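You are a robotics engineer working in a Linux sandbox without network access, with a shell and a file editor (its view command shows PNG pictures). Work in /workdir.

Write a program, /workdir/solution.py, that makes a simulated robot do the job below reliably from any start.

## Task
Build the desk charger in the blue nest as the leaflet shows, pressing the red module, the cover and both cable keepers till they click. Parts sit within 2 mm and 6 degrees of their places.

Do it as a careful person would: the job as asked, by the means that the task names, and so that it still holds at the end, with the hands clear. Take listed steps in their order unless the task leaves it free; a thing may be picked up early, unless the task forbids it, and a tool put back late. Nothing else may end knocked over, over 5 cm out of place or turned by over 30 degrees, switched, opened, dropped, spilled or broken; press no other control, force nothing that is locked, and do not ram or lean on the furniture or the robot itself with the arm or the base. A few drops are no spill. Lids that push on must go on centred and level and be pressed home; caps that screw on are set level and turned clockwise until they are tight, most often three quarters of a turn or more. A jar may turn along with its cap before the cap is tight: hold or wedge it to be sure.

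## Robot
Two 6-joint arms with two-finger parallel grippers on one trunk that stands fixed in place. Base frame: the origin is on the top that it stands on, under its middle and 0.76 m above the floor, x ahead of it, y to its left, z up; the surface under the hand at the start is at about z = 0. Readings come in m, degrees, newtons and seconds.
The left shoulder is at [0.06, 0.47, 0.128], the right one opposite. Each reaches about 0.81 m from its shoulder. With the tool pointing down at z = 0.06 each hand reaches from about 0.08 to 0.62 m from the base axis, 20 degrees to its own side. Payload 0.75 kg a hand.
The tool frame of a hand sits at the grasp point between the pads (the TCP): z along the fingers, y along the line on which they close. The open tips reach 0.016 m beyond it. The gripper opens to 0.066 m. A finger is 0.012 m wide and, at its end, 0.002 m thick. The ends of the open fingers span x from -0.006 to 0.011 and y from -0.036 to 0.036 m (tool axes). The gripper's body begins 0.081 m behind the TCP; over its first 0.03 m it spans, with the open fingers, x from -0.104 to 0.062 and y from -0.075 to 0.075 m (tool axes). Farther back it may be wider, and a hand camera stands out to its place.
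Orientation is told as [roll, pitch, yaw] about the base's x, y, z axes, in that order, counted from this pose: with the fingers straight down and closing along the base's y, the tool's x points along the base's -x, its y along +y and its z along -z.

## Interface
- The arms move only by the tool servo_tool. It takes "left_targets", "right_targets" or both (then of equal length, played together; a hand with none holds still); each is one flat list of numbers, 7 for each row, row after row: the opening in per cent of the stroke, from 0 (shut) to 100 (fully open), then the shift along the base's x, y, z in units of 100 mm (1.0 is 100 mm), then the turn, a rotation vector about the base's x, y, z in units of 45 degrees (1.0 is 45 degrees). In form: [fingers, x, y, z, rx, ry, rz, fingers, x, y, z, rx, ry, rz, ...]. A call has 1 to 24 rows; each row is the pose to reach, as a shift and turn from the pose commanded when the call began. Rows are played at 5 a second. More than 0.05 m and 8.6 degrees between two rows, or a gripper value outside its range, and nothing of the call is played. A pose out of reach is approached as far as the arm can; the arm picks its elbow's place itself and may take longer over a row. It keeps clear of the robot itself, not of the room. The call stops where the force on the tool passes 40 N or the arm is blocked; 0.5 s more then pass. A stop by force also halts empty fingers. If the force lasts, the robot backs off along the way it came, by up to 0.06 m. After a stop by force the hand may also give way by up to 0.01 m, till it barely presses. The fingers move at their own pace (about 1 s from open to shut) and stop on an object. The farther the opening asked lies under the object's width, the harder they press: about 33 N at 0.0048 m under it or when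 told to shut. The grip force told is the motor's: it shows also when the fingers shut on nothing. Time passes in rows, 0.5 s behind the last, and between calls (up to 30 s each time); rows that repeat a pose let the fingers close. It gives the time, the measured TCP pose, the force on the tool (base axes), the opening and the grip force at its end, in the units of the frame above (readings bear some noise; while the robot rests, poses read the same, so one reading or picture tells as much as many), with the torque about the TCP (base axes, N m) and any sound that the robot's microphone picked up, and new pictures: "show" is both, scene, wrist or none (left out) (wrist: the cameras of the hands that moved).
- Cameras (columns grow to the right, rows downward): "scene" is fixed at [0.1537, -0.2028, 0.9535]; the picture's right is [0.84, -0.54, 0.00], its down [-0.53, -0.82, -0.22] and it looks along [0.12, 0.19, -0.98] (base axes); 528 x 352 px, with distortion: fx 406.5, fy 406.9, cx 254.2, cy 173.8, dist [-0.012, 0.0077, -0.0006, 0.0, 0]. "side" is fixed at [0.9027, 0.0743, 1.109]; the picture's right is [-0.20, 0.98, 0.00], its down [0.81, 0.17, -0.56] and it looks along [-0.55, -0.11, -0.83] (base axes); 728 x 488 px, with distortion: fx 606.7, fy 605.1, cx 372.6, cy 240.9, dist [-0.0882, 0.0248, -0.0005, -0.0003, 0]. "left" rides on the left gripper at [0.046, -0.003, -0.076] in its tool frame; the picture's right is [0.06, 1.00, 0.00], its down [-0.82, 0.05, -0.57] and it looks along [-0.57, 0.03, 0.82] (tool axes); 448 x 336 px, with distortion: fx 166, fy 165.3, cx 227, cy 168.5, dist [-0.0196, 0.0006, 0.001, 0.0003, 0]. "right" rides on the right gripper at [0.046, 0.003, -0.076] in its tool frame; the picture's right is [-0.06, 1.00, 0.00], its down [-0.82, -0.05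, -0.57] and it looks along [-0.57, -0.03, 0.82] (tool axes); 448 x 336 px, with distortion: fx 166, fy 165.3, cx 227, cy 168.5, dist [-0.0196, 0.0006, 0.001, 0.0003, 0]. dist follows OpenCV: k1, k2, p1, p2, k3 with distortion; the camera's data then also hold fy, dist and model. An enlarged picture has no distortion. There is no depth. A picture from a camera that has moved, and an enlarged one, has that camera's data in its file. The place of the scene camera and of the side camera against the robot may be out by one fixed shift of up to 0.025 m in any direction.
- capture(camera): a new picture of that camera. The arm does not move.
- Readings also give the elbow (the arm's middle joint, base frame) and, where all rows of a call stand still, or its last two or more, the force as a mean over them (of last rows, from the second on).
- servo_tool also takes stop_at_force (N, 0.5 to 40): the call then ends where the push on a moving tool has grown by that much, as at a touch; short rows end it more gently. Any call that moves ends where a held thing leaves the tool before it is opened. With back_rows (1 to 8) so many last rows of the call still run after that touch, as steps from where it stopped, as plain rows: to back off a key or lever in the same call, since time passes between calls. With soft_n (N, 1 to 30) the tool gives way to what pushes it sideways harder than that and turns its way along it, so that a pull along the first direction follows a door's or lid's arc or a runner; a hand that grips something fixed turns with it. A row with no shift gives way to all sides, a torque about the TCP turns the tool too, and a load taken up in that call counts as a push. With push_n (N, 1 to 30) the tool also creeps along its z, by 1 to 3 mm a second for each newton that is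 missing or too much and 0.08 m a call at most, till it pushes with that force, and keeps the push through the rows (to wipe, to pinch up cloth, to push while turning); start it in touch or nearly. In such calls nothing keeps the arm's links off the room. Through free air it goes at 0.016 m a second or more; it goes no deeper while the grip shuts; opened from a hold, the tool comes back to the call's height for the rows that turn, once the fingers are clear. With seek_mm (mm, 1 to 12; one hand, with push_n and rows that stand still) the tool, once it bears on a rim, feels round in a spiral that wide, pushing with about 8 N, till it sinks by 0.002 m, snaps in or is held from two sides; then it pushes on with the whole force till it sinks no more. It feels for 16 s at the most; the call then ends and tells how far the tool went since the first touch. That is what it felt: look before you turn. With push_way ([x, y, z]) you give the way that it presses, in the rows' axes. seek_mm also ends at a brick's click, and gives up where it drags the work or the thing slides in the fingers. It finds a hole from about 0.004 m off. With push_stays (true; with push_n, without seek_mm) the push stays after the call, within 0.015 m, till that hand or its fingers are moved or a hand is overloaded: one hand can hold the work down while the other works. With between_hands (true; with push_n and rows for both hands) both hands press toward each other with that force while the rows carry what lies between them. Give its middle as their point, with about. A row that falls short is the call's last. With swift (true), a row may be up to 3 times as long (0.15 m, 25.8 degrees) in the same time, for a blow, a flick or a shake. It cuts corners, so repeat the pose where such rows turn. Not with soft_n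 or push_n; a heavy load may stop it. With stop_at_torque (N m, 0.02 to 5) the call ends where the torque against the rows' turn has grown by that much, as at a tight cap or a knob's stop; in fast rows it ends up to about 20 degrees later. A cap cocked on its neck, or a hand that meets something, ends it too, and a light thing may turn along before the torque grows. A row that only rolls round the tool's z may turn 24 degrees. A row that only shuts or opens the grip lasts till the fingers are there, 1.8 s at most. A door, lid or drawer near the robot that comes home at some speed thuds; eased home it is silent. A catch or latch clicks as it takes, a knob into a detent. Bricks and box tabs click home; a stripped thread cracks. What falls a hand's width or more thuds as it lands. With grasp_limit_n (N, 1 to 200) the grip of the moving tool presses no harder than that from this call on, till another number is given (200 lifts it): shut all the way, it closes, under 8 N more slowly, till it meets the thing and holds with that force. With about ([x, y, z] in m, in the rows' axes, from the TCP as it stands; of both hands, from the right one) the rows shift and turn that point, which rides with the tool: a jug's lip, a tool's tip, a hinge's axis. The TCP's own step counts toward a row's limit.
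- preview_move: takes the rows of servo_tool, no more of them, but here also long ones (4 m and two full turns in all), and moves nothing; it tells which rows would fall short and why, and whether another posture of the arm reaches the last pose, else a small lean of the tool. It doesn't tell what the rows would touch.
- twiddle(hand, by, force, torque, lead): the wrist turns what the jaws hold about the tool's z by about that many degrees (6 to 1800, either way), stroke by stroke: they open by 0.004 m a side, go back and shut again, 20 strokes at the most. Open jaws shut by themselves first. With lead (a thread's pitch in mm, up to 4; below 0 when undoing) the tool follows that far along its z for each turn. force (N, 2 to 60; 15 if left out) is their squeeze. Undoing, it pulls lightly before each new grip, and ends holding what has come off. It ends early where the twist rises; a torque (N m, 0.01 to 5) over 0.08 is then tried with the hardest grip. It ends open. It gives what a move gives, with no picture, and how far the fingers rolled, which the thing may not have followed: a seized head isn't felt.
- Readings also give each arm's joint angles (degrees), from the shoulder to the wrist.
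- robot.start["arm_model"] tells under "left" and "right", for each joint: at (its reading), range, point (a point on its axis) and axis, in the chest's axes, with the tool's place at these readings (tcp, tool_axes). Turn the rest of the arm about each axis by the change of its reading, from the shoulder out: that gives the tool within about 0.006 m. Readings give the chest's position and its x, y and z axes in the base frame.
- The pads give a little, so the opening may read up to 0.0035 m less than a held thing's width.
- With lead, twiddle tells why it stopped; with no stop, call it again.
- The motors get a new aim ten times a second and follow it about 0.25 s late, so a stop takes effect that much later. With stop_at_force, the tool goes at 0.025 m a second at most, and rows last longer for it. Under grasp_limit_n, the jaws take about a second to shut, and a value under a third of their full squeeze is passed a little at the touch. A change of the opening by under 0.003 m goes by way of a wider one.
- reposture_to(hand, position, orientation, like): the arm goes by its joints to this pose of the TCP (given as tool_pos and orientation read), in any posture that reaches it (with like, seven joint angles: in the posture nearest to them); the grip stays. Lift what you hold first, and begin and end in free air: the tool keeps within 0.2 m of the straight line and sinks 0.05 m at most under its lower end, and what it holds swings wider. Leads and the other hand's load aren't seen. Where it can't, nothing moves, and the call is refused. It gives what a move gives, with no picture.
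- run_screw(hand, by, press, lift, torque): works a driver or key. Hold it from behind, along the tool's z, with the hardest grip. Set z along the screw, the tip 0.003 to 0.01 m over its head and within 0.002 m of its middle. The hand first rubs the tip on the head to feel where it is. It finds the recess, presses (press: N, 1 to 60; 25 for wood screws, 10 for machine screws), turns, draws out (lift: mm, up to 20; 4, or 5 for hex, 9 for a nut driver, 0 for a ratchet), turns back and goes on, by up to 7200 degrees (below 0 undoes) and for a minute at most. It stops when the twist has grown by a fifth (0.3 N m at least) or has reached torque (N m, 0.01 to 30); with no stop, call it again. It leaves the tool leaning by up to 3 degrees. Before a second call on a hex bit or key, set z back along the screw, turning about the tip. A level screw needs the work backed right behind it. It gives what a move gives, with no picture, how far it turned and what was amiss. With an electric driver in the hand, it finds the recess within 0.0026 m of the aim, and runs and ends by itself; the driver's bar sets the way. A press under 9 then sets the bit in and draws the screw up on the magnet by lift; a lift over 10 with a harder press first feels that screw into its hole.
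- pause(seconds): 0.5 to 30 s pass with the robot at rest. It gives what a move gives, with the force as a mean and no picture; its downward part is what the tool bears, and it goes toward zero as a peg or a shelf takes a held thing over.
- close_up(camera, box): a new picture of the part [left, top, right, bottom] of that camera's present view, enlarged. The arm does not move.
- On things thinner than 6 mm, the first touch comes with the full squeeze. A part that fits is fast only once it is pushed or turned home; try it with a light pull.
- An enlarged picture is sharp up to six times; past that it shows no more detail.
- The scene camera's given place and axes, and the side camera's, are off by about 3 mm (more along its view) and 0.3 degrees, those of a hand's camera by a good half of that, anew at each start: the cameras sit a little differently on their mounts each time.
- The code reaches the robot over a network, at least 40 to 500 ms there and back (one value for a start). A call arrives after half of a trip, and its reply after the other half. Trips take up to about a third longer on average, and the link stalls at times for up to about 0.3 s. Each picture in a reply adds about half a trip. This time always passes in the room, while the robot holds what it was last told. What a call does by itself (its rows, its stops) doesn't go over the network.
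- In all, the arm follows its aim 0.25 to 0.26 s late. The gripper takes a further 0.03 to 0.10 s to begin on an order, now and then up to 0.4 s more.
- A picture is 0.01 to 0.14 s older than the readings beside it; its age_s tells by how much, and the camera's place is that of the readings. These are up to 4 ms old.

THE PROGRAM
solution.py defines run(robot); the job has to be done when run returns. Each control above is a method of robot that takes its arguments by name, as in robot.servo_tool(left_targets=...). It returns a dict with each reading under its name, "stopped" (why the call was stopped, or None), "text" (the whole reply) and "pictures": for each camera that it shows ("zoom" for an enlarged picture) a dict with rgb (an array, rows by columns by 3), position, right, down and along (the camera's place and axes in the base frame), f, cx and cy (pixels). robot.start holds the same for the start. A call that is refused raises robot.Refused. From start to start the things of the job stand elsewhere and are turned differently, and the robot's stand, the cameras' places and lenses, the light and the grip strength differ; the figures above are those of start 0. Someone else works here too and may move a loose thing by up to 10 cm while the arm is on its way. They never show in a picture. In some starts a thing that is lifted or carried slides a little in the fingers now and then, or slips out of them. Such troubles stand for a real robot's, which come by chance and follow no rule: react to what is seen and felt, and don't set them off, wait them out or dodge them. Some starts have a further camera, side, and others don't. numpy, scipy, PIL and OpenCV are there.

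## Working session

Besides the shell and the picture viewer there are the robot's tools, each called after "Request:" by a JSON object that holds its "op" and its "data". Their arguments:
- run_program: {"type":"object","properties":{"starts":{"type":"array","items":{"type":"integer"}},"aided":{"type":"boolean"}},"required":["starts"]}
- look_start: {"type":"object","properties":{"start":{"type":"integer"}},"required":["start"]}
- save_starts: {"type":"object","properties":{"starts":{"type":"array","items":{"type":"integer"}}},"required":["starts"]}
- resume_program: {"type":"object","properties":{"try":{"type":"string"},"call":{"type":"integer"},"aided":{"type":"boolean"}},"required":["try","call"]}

Start 0 reads:
clock: 0.0
left_tool_pos: [0.2872, 0.0136, 0.2127]
left_orientation: [1.2, 0.6, -0.5]
left_ft_force: [0.4, -0.3, 0.2]
left_ft_torque: [-0.01, -0.03, 0.0]
left_grip_width: 0.0661
left_finger_force: 0.1
left_joint angles: [63.5, 35.9, 0.0, 39.3, 0.1, 106.1, 63.0]
left_elbow: [0.1583, 0.2691, 0.3373]
right_tool_pos: [0.3138, -0.2776, 0.3043]
right_orientation: [-0.7, 0.8, 0.1]
right_ft_force: [0.5, -0.7, 0.2]
right_ft_torque: [-0.03, 0.03, -0.04]
right_grip_width: 0.0658
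right_finger_force: 0.0
right_joint angles: [37.2, -5.4, 0.0, 81.5, 0.0, 105.0, 37.0]
right_elbow: [0.0848, -0.4513, 0.4295]
chest position: [-0.0001, -0.0, 0.1281]
chest axes: [[1.0, -0.0002, 0.0], [0.0002, 1.0, 0.0], [0.0, 0.0, 1.0]]
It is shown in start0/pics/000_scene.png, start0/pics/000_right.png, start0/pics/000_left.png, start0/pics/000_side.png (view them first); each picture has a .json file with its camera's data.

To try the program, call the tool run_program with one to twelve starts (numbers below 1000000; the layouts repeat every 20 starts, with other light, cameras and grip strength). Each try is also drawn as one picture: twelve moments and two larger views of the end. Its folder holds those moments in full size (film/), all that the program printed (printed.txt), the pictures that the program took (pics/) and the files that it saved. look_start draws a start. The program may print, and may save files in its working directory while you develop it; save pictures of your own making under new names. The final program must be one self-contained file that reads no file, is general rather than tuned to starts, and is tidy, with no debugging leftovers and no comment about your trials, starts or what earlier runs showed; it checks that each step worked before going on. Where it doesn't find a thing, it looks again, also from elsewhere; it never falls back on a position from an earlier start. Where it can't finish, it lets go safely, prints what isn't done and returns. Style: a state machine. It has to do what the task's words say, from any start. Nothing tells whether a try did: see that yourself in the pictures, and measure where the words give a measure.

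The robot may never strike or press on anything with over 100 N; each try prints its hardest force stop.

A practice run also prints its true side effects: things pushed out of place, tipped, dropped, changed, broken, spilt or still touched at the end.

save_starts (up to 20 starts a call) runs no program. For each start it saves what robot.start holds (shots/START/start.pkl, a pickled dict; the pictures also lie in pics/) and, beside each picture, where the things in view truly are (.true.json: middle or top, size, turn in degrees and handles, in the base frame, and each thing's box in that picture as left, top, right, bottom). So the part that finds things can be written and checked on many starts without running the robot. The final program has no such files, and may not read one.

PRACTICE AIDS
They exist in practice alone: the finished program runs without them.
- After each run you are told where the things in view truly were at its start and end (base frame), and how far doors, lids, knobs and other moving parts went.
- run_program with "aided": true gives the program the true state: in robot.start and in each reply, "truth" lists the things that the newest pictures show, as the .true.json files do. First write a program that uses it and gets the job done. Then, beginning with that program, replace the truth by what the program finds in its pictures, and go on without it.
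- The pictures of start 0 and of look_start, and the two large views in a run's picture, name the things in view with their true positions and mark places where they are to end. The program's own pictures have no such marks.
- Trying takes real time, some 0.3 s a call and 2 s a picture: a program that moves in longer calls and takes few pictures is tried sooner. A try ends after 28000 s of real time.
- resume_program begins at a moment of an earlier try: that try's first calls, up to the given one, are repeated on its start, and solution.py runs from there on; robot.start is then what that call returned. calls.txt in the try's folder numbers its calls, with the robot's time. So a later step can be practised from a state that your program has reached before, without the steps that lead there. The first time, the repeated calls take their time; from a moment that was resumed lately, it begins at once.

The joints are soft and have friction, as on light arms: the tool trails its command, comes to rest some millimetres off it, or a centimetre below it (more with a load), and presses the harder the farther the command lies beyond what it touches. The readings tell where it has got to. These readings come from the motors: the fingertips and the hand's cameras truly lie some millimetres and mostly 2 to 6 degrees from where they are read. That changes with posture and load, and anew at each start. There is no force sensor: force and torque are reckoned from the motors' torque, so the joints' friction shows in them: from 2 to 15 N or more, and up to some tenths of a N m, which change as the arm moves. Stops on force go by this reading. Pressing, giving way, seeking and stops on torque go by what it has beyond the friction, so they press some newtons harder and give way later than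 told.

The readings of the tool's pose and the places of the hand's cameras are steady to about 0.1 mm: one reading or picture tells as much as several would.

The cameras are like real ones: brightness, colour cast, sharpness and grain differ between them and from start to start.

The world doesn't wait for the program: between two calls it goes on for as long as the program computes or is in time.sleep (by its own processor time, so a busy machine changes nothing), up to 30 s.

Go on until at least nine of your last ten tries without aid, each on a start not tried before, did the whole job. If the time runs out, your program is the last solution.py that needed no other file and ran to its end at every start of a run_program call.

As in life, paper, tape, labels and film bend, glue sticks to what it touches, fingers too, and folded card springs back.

```bash
cd /workdir; ls -laR . | head -50; for f in start0/pics/*.json; do echo $f; cat $f; echo; done; nproc; python3 -V; pip list 2>/dev/null
```

```text
.:
total 16
drwxr-xr-x  4 agent agent 4096 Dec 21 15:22 .
drwxr-xr-x 22 root  root  4096 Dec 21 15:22 ..
drwxr-xr-x  2 agent agent 4096 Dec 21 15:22 pics
drwxr-xr-x  3 agent agent 4096 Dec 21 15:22 start0

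./pics:
total 8
drwxr-xr-x 2 agent agent 4096 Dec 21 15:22 .
drwxr-xr-x 4 agent agent 4096 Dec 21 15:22 ..

./start0:
total 12
drwxr-xr-x 3 agent agent 4096 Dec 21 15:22 .
drwxr-xr-x 4 agent agent 4096 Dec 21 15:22 ..
drwxr-xr-x 2 agent agent 4096 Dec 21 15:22 pics

./start0/pics:
total 1220
drwxr-xr-x 2 agent agent   4096 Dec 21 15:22 .
drwxr-xr-x 3 agent agent   4096 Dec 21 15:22 ..
-rw-r--r-- 1 agent agent    275 Jan  1  1970 000_left.json
-rw-r--r-- 1 agent agent 223013 Jan  1  1970 000_left.png
-rw-r--r-- 1 agent agent    275 Jan  1  1970 000_right.json
-rw-r--r-- 1 agent agent 208773 Jan  1  1970 000_right.png
-rw-r--r-- 1 agent agent    273 Jan  1  1970 000_scene.json
-rw-r--r-- 1 agent agent 292935 Jan  1  1970 000_scene.png
-rw-r--r-- 1 agent agent    277 Jan  1  1970 000_side.json
-rw-r--r-- 1 agent agent 492986 Jan  1  1970 000_side.png
start0/pics/000_left.json
{"position": [0.2412, 0.0103, 0.2889], "right": [-0.0507, 0.9984, 0.0214], "down": [0.8237, 0.0297, 0.5663], "along": [0.5648, 0.0464, -0.8239], "f": 166.0, "cx": 227.0, "cy": 168.5, "fy": 165.3, "dist": [-0.0196, 0.0006, 0.001, 0.0003, 0], "model": "radial", "age_s": 0.054}
start0/pics/000_right.json
{"position": [0.2678, -0.2733, 0.38], "right": [0.0583, 0.9983, -0.0122], "down": [0.8254, -0.0414, 0.563], "along": [0.5615, -0.0429, -0.8264], "f": 166.0, "cx": 227.0, "cy": 168.5, "fy": 165.3, "dist": [-0.0196, 0.0006, 0.001, 0.0003, 0], "model": "radial", "age_s": 0.042}
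start0/pics/000_scene.json
{"position": [0.1537, -0.2028, 0.9535], "right": [0.839, -0.5442, 0.0], "down": [-0.5307, -0.8181, -0.2214], "along": [0.1205, 0.1857, -0.9752], "f": 406.5, "cx": 254.2, "cy": 173.8, "fy": 406.9, "dist": [-0.012, 0.0077, -0.0006, 0.0, 0], "model": "radial", "age_s": 0.092}
start0/pics/000_side.json
{"position": [0.9027, 0.0743, 1.109], "right": [-0.2028, 0.9792, 0.0], "down": [0.8085, 0.1674, -0.5642], "along": [-0.5525, -0.1144, -0.8257], "f": 606.7, "cx": 372.6, "cy": 240.9, "fy": 605.1, "dist": [-0.0882, 0.0248, -0.0005, -0.0003, 0], "model": "radial", "age_s": 0.083}
2
Python 3.13.15
```

View /workdir/start0/pics/000_scene.png

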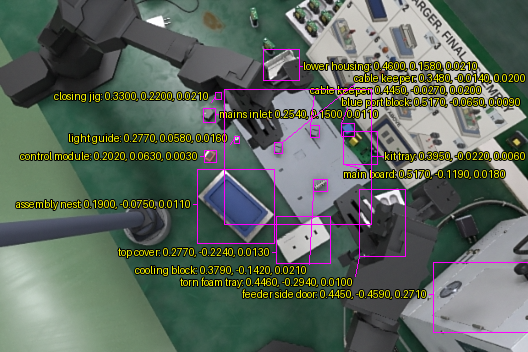

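View /workdir/start0/pics/000_side.png

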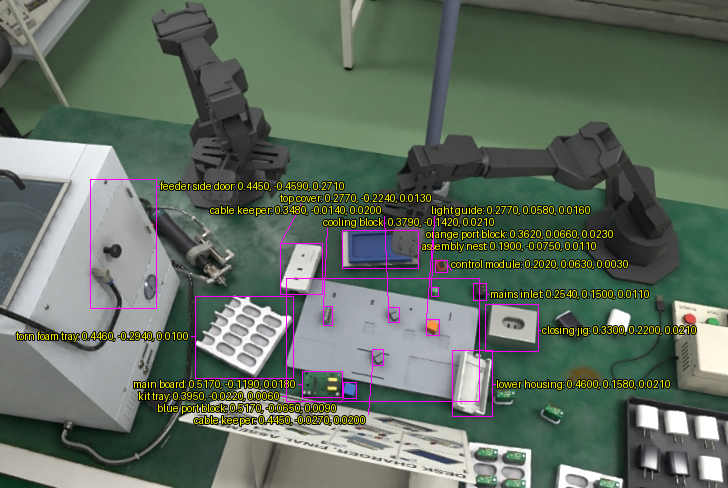

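View /workdir/start0/pics/000_left.png

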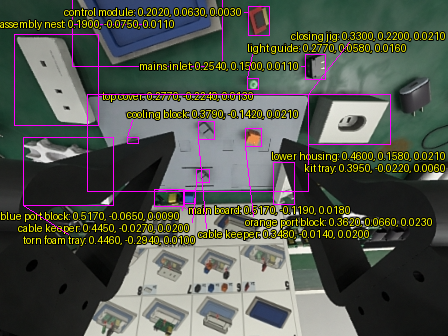

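View /workdir/start0/pics/000_right.png

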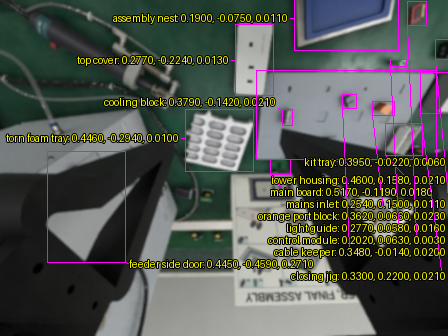

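Request:
{"op": "save_starts", "data": {"starts": [0,1,2,3,4,5,6,7,8,9,10,11,12,13,14,15,16,17,18,19]}}

```text
shots/0: start.pkl, pics/000_scene.true.json, pics/000_right.true.json, pics/000_left.true.json, pics/000_side.true.json
shots/1: start.pkl, pics/000_scene.true.json, pics/000_right.true.json, pics/000_left.true.json, pics/000_side.true.json
shots/2: start.pkl, pics/000_scene.true.json, pics/000_right.true.json, pics/000_left.true.json, pics/000_side.true.json
shots/3: start.pkl, pics/000_scene.true.json, pics/000_right.true.json, pics/000_left.true.json, pics/000_side.true.json
shots/4: start.pkl, pics/000_scene.true.json, pics/000_right.true.json, pics/000_left.true.json, pics/000_side.true.json
shots/5: start.pkl, pics/000_scene.true.json, pics/000_right.true.json, pics/000_left.true.json, pics/000_side.true.json
shots/6: start.pkl, pics/000_scene.true.json, pics/000_right.true.json, pics/000_left.true.json, pics/000_side.true.json
shots/7: start.pkl, pics/000_scene.true.json, pics/000_right.true.json, pics/000_left.true.json, pics/000_side.true.json
shots/8: start.pkl, pics/000_scene.true.json, pics/000_right.true.json, pics/000_left.true.json, pics/000_side.true.json
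shots/9: start.pkl, pics/000_scene.true.json, pics/000_right.true.json, pics/000_left.true.json, pics/000_side.true.json
shots/10: start.pkl, pics/000_scene.true.json, pics/000_right.true.json, pics/000_left.true.json, pics/000_side.true.json
shots/11: start.pkl, pics/000_scene.true.json, pics/000_right.true.json, pics/000_left.true.json, pics/000_side.true.json
shots/12: start.pkl, pics/000_scene.true.json, pics/000_right.true.json, pics/000_left.true.json, pics/000_side.true.json
shots/13: start.pkl, pics/000_scene.true.json, pics/000_right.true.json, pics/000_left.true.json, pics/000_side.true.json
shots/14: start.pkl, pics/000_scene.true.json, pics/000_right.true.json, pics/000_left.true.json, pics/000_side.true.json
shots/15: start.pkl, pics/000_scene.true.json, pics/000_right.true.json, pics/000_left.true.json, pics/000_side.true.json
shots/16: start.pkl, pics/000_scene.true.json, pics/000_right.true.json, pics/000_left.true.json, pics/000_side.true.json
shots/17: start.pkl, pics/000_scene.true.json, pics/000_right.true.json, pics/000_left.true.json, pics/000_side.true.json
shots/18: start.pkl, pics/000_scene.true.json, pics/000_right.true.json, pics/000_left.true.json, pics/000_side.true.json
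shots/19: start.pkl, pics/000_scene.true.json, pics/000_right.true.json, pics/000_left.true.json, pics/000_side.true.json
```

Request:
{"op": "look_start", "data": {"start": 1}}

```text
clock: 0.0
left_tool_pos: [0.3289, 0.127, 0.213]
left_orientation: [1.0, 0.8, -0.4]
left_ft_force: [-0.1, -1.0, 0.7]
left_ft_torque: [-0.05, 0.01, 0.01]
left_grip_width: 0.0662
left_finger_force: 0.0
left_joint angles: [51.9, 16.1, 0.0, 71.4, 0.0, 93.8, 51.5]
left_elbow: [0.149, 0.3604, 0.4025]
right_tool_pos: [0.3096, -0.1697, 0.2455]
right_orientation: [-0.9, 0.7, 0.3]
right_ft_force: [0.6, 0.3, -0.3]
right_ft_torque: [0.0, 0.07, 0.01]
right_grip_width: 0.0661
right_finger_force: 0.1
right_joint angles: [50.3, 7.0, 0.0, 77.9, 0.0, 96.3, 49.9]
right_elbow: [0.1211, -0.3956, 0.4172]
chest position: [0.0001, -0.0002, 0.1281]
chest axes: [[1.0, -0.0002, 0.0], [0.0002, 1.0, 0.0], [0.0, 0.0, 1.0]]
pictures: runs/002_start1/pics/000_scene.png, runs/002_start1/pics/000_right.png, runs/002_start1/pics/000_left.png, runs/002_start1/pics/000_side.png
```

```bash
cd /workdir; ls shots/0 shots/0/pics; cat shots/0/pics/000_scene.true.json; echo; cat shots/0/pics/000_side.true.json; echo; python3 -c "
import pickle
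d=pickle.load(open('shots/0/start.pkl','rb'))
for k,v in d.items():
    if k=='pictures':
        for c,p in v.items(): print(c,{a:(b if a!='rgb' else b.shape) for a,b in p.items()})
    else: print(k,':',v)
"; python3 -c "
import numpy,scipy,cv2,PIL;print(numpy.__version__,scipy.__version__,cv2.__version__,PIL.__version__)"; python3 -c "import matplotlib"; python3 -c "import torch"; python3 -c "import sklearn"; which gcc g++ cc; free -g
```

```text
shots/0:
pics
start.pkl

shots/0/pics:
000_left.json
000_left.png
000_left.true.json
000_right.json
000_right.png
000_right.true.json
000_scene.json
000_scene.png
000_scene.true.json
000_side.json
000_side.png
000_side.true.json
{"time_s": 0.0, "things": [{"name": "assembly nest", "centre": [0.19, -0.075, 0.011], "size": [0.16, 0.09, 0.021], "yaw": -76.0, "tilt": 0, "foot_top_z": [0.0, 0.021], "box": [197, 169, 274, 243]}, {"name": "lower housing", "centre": [0.46, 0.158, 0.021], "size": [0.112, 0.058, 0.02], "yaw": 179.0, "tilt": 23, "foot_top_z": [0.0, 0.042], "box": [263, 49, 299, 80]}, {"name": "main board", "centre": [0.517, -0.119, 0.018], "size": [0.072, 0.046, 0.022], "yaw": -81.0, "tilt": 19, "foot_top_z": [0.0, 0.035], "box": [343, 131, 377, 164]}, {"name": "mains inlet", "centre": [0.254, 0.15, 0.011], "size": [0.018, 0.026, 0.021], "yaw": 110.0, "tilt": 0, "foot_top_z": [0.0, 0.021], "box": [203, 108, 215, 122]}, {"name": "blue port block", "centre": [0.517, -0.065, 0.009], "size": [0.018, 0.021, 0.021], "yaw": 6.0, "tilt": 90, "foot_top_z": [0.0, 0.018], "box": [341, 123, 354, 136]}, {"name": "orange port block", "centre": [0.362, 0.066, 0.023], "size": [0.018, 0.021, 0.021], "yaw": 162.0, "tilt": 0, "foot_top_z": [0.012, 0.033]}, {"name": "cooling block", "centre": [0.379, -0.142, 0.021], "size": [0.01, 0.03, 0.026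], "yaw": -90.0, "tilt": 0, "foot_top_z": [0.008, 0.034], "box": [313, 179, 327, 191]}, {"name": "light guide", "centre": [0.277, 0.058, 0.016], "size": [0.012, 0.012, 0.032], "yaw": 4.0, "tilt": 2, "foot_top_z": [0.0, 0.033], "box": [234, 136, 239, 143]}, {"name": "control module", "centre": [0.202, 0.063, 0.003], "size": [0.006, 0.026, 0.022], "yaw": -66.0, "tilt": 90, "foot_top_z": [0.0, 0.006], "box": [204, 150, 216, 162]}, {"name": "top cover", "centre": [0.277, -0.224, 0.013], "size": [0.112, 0.058, 0.018], "yaw": 178.0, "tilt": 10, "foot_top_z": [-0.001, 0.027], "box": [276, 216, 330, 263]}, {"name": "cable keeper", "centre": [0.445, -0.027, 0.02], "size": [0.014, 0.026, 0.016], "yaw": -50.0, "tilt": 0, "foot_top_z": [0.012, 0.028], "box": [310, 125, 319, 137]}, {"name": "cable keeper", "centre": [0.348, -0.014, 0.02], "size": [0.014, 0.026, 0.016], "yaw": 127.0, "tilt": 0, "foot_top_z": [0.012, 0.028], "box": [274, 142, 282, 153]}, {"name": "feeder side door", "centre": [0.445, -0.459, 0.271], "handles": [[0.486, -0.435, 0.325]], "moves": "turns", "axis": [0.0, 0.0, 1.0], "pivot": [0.376, -0.461, 0.0], "now": 0.0, "shut_open": [0.0, 110.0], "box": [433, 262, 531, 332]}, {"name": "kit tray", "centre": [0.395, -0.022, 0.006], "size": [0.35, 0.2, 0.012], "yaw": -90.0, "tilt": 0, "foot_top_z": [0.0, 0.012], "box": [224, 89, 371, 224]}, {"name": "closing jig", "centre": [0.33, 0.22, 0.021], "size": [0.09, 0.07, 0.042], "yaw": -90.0, "tilt": 0, "foot_top_z": [0.0, 0.042], "box": [215, 92, 221, 99]}, {"name": "torn foam tray", "centre": [0.446, -0.294, 0.01], "size": [0.132, 0.135, 0.02], "yaw": -105.0, "tilt": 0, "foot_top_z": [0.0, 0.02], "box": [359, 189, 405, 256]}]}
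{"time_s": 0.0, "things": [{"name": "assembly nest", "centre": [0.19, -0.075, 0.011], "size": [0.16, 0.09, 0.021], "yaw": -76.0, "tilt": 0, "foot_top_z": [0.0, 0.021], "box": [342, 230, 418, 268]}, {"name": "lower housing", "centre": [0.46, 0.158, 0.021], "size": [0.112, 0.058, 0.02], "yaw": 179.0, "tilt": 23, "foot_top_z": [0.0, 0.042], "box": [452, 350, 492, 416]}, {"name": "main board", "centre": [0.517, -0.119, 0.018], "size": [0.072, 0.046, 0.022], "yaw": -81.0, "tilt": 19, "foot_top_z": [0.0, 0.035], "box": [302, 371, 342, 397]}, {"name": "mains inlet", "centre": [0.254, 0.15, 0.011], "size": [0.018, 0.026, 0.021], "yaw": 110.0, "tilt": 0, "foot_top_z": [0.0, 0.021], "box": [473, 283, 486, 300]}, {"name": "blue port block", "centre": [0.517, -0.065, 0.009], "size": [0.018, 0.021, 0.021], "yaw": 6.0, "tilt": 90, "foot_top_z": [0.0, 0.018], "box": [343, 382, 356, 398]}, {"name": "orange port block", "centre": [0.362, 0.066, 0.023], "size": [0.018, 0.021, 0.021], "yaw": 162.0, "tilt": 0, "foot_top_z": [0.012, 0.033], "box": [426, 319, 439, 335]}, {"name": "cooling block", "centre": [0.379, -0.142, 0.021], "size": [0.01, 0.03, 0.026], "yaw": -90.0, "tilt": 0, "foot_top_z": [0.008, 0.034], "box": [323, 306, 332, 325]}, {"name": "light guide", "centre": [0.277, 0.058, 0.016], "size": [0.012, 0.012, 0.032], "yaw": 4.0, "tilt": 2, "foot_top_z": [0.0, 0.033], "box": [431, 287, 438, 296]}, {"name": "control module", "centre": [0.202, 0.063, 0.003], "size": [0.006, 0.026, 0.022], "yaw": -66.0, "tilt": 90, "foot_top_z": [0.0, 0.006], "box": [435, 260, 447, 272]}, {"name": "top cover", "centre": [0.277, -0.224, 0.013], "size": [0.112, 0.058, 0.018], "yaw": 178.0, "tilt": 10, "foot_top_z": [-0.001, 0.027], "box": [280, 243, 322, 294]}, {"name": "cable keeper", "centre": [0.445,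 -0.027, 0.02], "size": [0.014, 0.026, 0.016], "yaw": -50.0, "tilt": 0, "foot_top_z": [0.012, 0.028], "box": [372, 349, 383, 365]}, {"name": "cable keeper", "centre": [0.348, -0.014, 0.02], "size": [0.014, 0.026, 0.016], "yaw": 127.0, "tilt": 0, "foot_top_z": [0.012, 0.028], "box": [388, 307, 399, 322]}, {"name": "feeder side door", "centre": [0.445, -0.459, 0.271], "handles": [[0.486, -0.435, 0.325]], "moves": "turns", "axis": [0.0, 0.0, 1.0], "pivot": [0.376, -0.461, 0.0], "now": 0.0, "shut_open": [0.0, 110.0], "box": [90, 179, 156, 308]}, {"name": "kit tray", "centre": [0.395, -0.022, 0.006], "size": [0.35, 0.2, 0.012], "yaw": -90.0, "tilt": 0, "foot_top_z": [0.0, 0.012], "box": [286, 278, 479, 401]}, {"name": "closing jig", "centre": [0.33, 0.22, 0.021], "size": [0.09, 0.07, 0.042], "yaw": -90.0, "tilt": 0, "foot_top_z": [0.0, 0.042], "box": [485, 304, 538, 351]}, {"name": "torn foam tray", "centre": [0.446, -0.294, 0.01], "size": [0.132, 0.135, 0.02], "yaw": -105.0, "tilt": 0, "foot_top_z": [0.0, 0.02], "box": [195, 296, 293, 378]}]}
stopped : None
text : clock: 0.0
left_tool_pos: [0.2872, 0.0136, 0.2127]
left_orientation: [1.2, 0.6, -0.5]
left_ft_force: [0.4, -0.3, 0.2]
left_ft_torque: [-0.01, -0.03, 0.0]
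left_grip_width: 0.0661
left_finger_force: 0.1
left_joint angles: [63.5, 35.9, 0.0, 39.3, 0.1, 106.1, 63.0]
left_elbow: [0.1583, 0.2691, 0.3373]
right_tool_pos: [0.3138, -0.2776, 0.3043]
right_orientation: [-0.7, 0.8, 0.1]
right_ft_force: [0.5, -0.7, 0.2]
right_ft_torque: [-0.03, 0.03, -0.04]
right_grip_width: 0.0658
right_finger_force: 0.0
right_joint angles: [37.2, -5.4, 0.0, 81.5, 0.0, 105.0, 37.0]
right_elbow: [0.0848, -0.4513, 0.4295]
chest position: [-0.0001, -0.0, 0.1281]
chest axes: [[1.0, -0.0002, 0.0], [0.0002, 1.0, 0.0], [0.0, 0.0, 1.0]]
clock : 0.0
left_tool_pos : [0.2872, 0.0136, 0.2127]
left_orientation : [1.2, 0.6, -0.5]
left_ft_force : [0.4, -0.3, 0.2]
left_ft_torque : [-0.01, -0.03, 0.0]
left_grip_width : 0.0661
left_finger_force : 0.1
left_joint angles : [63.5, 35.9, 0.0, 39.3, 0.1, 106.1, 63.0]
left_elbow : [0.1583, 0.2691, 0.3373]
right_tool_pos : [0.3138, -0.2776, 0.3043]
right_orientation : [-0.7, 0.8, 0.1]
right_ft_force : [0.5, -0.7, 0.2]
right_ft_torque : [-0.03, 0.03, -0.04]
right_grip_width : 0.0658
right_finger_force : 0.0
right_joint angles : [37.2, -5.4, 0.0, 81.5, 0.0, 105.0, 37.0]
right_elbow : [0.0848, -0.4513, 0.4295]
chest position : [-0.0001, -0.0, 0.1281]
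chest axes : [[1.0, -0.0002, 0.0], [0.0002, 1.0, 0.0], [0.0, 0.0, 1.0]]
scene {'position': array([ 0.1537, -0.2028,  0.9535]), 'right': array([ 0.839 , -0.5442,  0.    ]), 'down': array([-0.5307, -0.8181, -0.2214]), 'along': array([ 0.1205,  0.1857, -0.9752]), 'f': 406.5, 'cx': 254.2, 'cy': 173.8, 'fy': 406.9, 'dist': array([-0.012 ,  0.0077, -0.0006,  0.    ,  0.    ]), 'model': 'radial', 'age_s': 0.092, 'rgb': (352, 528, 3)}
right {'position': array([ 0.2678, -0.2733,  0.38  ]), 'right': array([ 0.0583,  0.9983, -0.0122]), 'down': array([ 0.8254, -0.0414,  0.563 ]), 'along': array([ 0.5615, -0.0429, -0.8264]), 'f': 166.0, 'cx': 227.0, 'cy': 168.5, 'fy': 165.3, 'dist': array([-0.0196,  0.0006,  0.001 ,  0.0003,  0.    ]), 'model': 'radial', 'age_s': 0.042, 'rgb': (336, 448, 3)}
left {'position': array([0.2412, 0.0103, 0.2889]), 'right': array([-0.0507,  0.9984,  0.0214]), 'down': array([0.8237, 0.0297, 0.5663]), 'along': array([ 0.5648,  0.0464, -0.8239]), 'f': 166.0, 'cx': 227.0, 'cy': 168.5, 'fy': 165.3, 'dist': array([-0.0196,  0.0006,  0.001 ,  0.0003,  0.    ]), 'model': 'radial', 'age_s': 0.054, 'rgb': (336, 448, 3)}
side {'position': array([0.9027, 0.0743, 1.109 ]), 'right': array([-0.2028,  0.9792,  0.    ]), 'down': array([ 0.8085,  0.1674, -0.5642]), 'along': array([-0.5525, -0.1144, -0.8257]), 'f': 606.7, 'cx': 372.6, 'cy': 240.9, 'fy': 605.1, 'dist': array([-0.0882,  0.0248, -0.0005, -0.0003,  0.    ]), 'model': 'radial', 'age_s': 0.083, 'rgb': (488, 728, 3)}
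arm_model : {'left': {'at': [63.52, 35.94, 0.0, 39.29, 0.08, 106.14, 63.05], 'range': [[-175.0, 175.0], [-104.0, 70.0], [0.0, 0.0], [2.0, 178.0], [-175.0, 175.0], [-105.0, 126.0], [-175.0, 175.0]], 'point': [[0.06, 0.47, -0.048], [0.06, 0.47, 0.0], [0.06, 0.47, 0.0], [0.16, 0.2692, 0.208], [0.2462, 0.0961, 0.259], [0.2893, 0.0096, 0.2845], [0.2881, 0.0118, 0.1798]], 'axis': [[0.0, 0.0, -1.0], [0.8951, 0.4458, 0.0], [0.0, 0.0, 0.0], [0.8951, 0.4458, 0.0], [-0.4311, 0.8655, -0.255], [0.8953, 0.4455, -0.0014], [0.0118, -0.0207, 0.9997]], 'slides': [False, False, False, False, False, False, False], 'tcp': [0.287, 0.0137, 0.0848], 'tool_axes': [[-0.9999, 0.0078, 0.0112], [0.008, 0.9998, 0.0206], [-0.011, 0.0207, -0.9997]]}, 'right': {'at': [37.21, -5.35, 0.0, 81.5, 0.0, 104.95, 37.04], 'range': [[-175.0, 175.0], [-104.0, 70.0], [0.0, 0.0], [2.0, 178.0], [-175.0, 175.0], [-105.0, 126.0], [-175.0, 175.0]], 'point': [[0.06, -0.47, -0.048], [0.06, -0.47, 0.0], [0.06, -0.47, 0.0], [0.0849, -0.4511, 0.3043], [0.2396, -0.3336, 0.3522], [0.3169, -0.2749, 0.3761], [0.3153, -0.2761, 0.2714]], 'axis': [[0.0, 0.0, 1.0], [-0.6048, 0.7964, 0.0], [0.0, 0.0, 0.0], [-0.6048, 0.7964, 0.0], [0.7732, 0.5872, 0.2394], [-0.6048, 0.7964, 0.0], [-0.0153, -0.0117, -0.9998]], 'slides': [False, False, False, False, False, False, False], 'tcp': [0.3139, -0.2772, 0.1764], 'tool_axes': [[-0.9999, -0.0021, 0.0145], [-0.0023, 0.9999, -0.0116], [-0.0145, -0.0117, -0.9998]]}}
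2.3.5 1.16.1 4.12.0 12.3.0
               total        used        free      shared  buff/cache   available
Mem:               3           0           3           0           0           3
Swap:              0           0           0Traceback (most recent call last):
  File "<string>", line 1, in <module>
    import matplotlib
ModuleNotFoundError: No module named 'matplotlib'
Traceback (most recent call last):
  File "<string>", line 1, in <module>
    import torch
ModuleNotFoundError: No module named 'torch'
Traceback (most recent call last):
  File "<string>", line 1, in <module>
    import sklearn
ModuleNotFoundError: No module named 'sklearn'
which: no gcc in (/usr/local/sbin:/usr/local/bin:/usr/sbin:/usr/bin:/sbin:/bin)
which: no g++ in (/usr/local/sbin:/usr/local/bin:/usr/sbin:/usr/bin:/sbin:/bin)
which: no cc in (/usr/local/sbin:/usr/local/bin:/usr/sbin:/usr/bin:/sbin:/bin)
```

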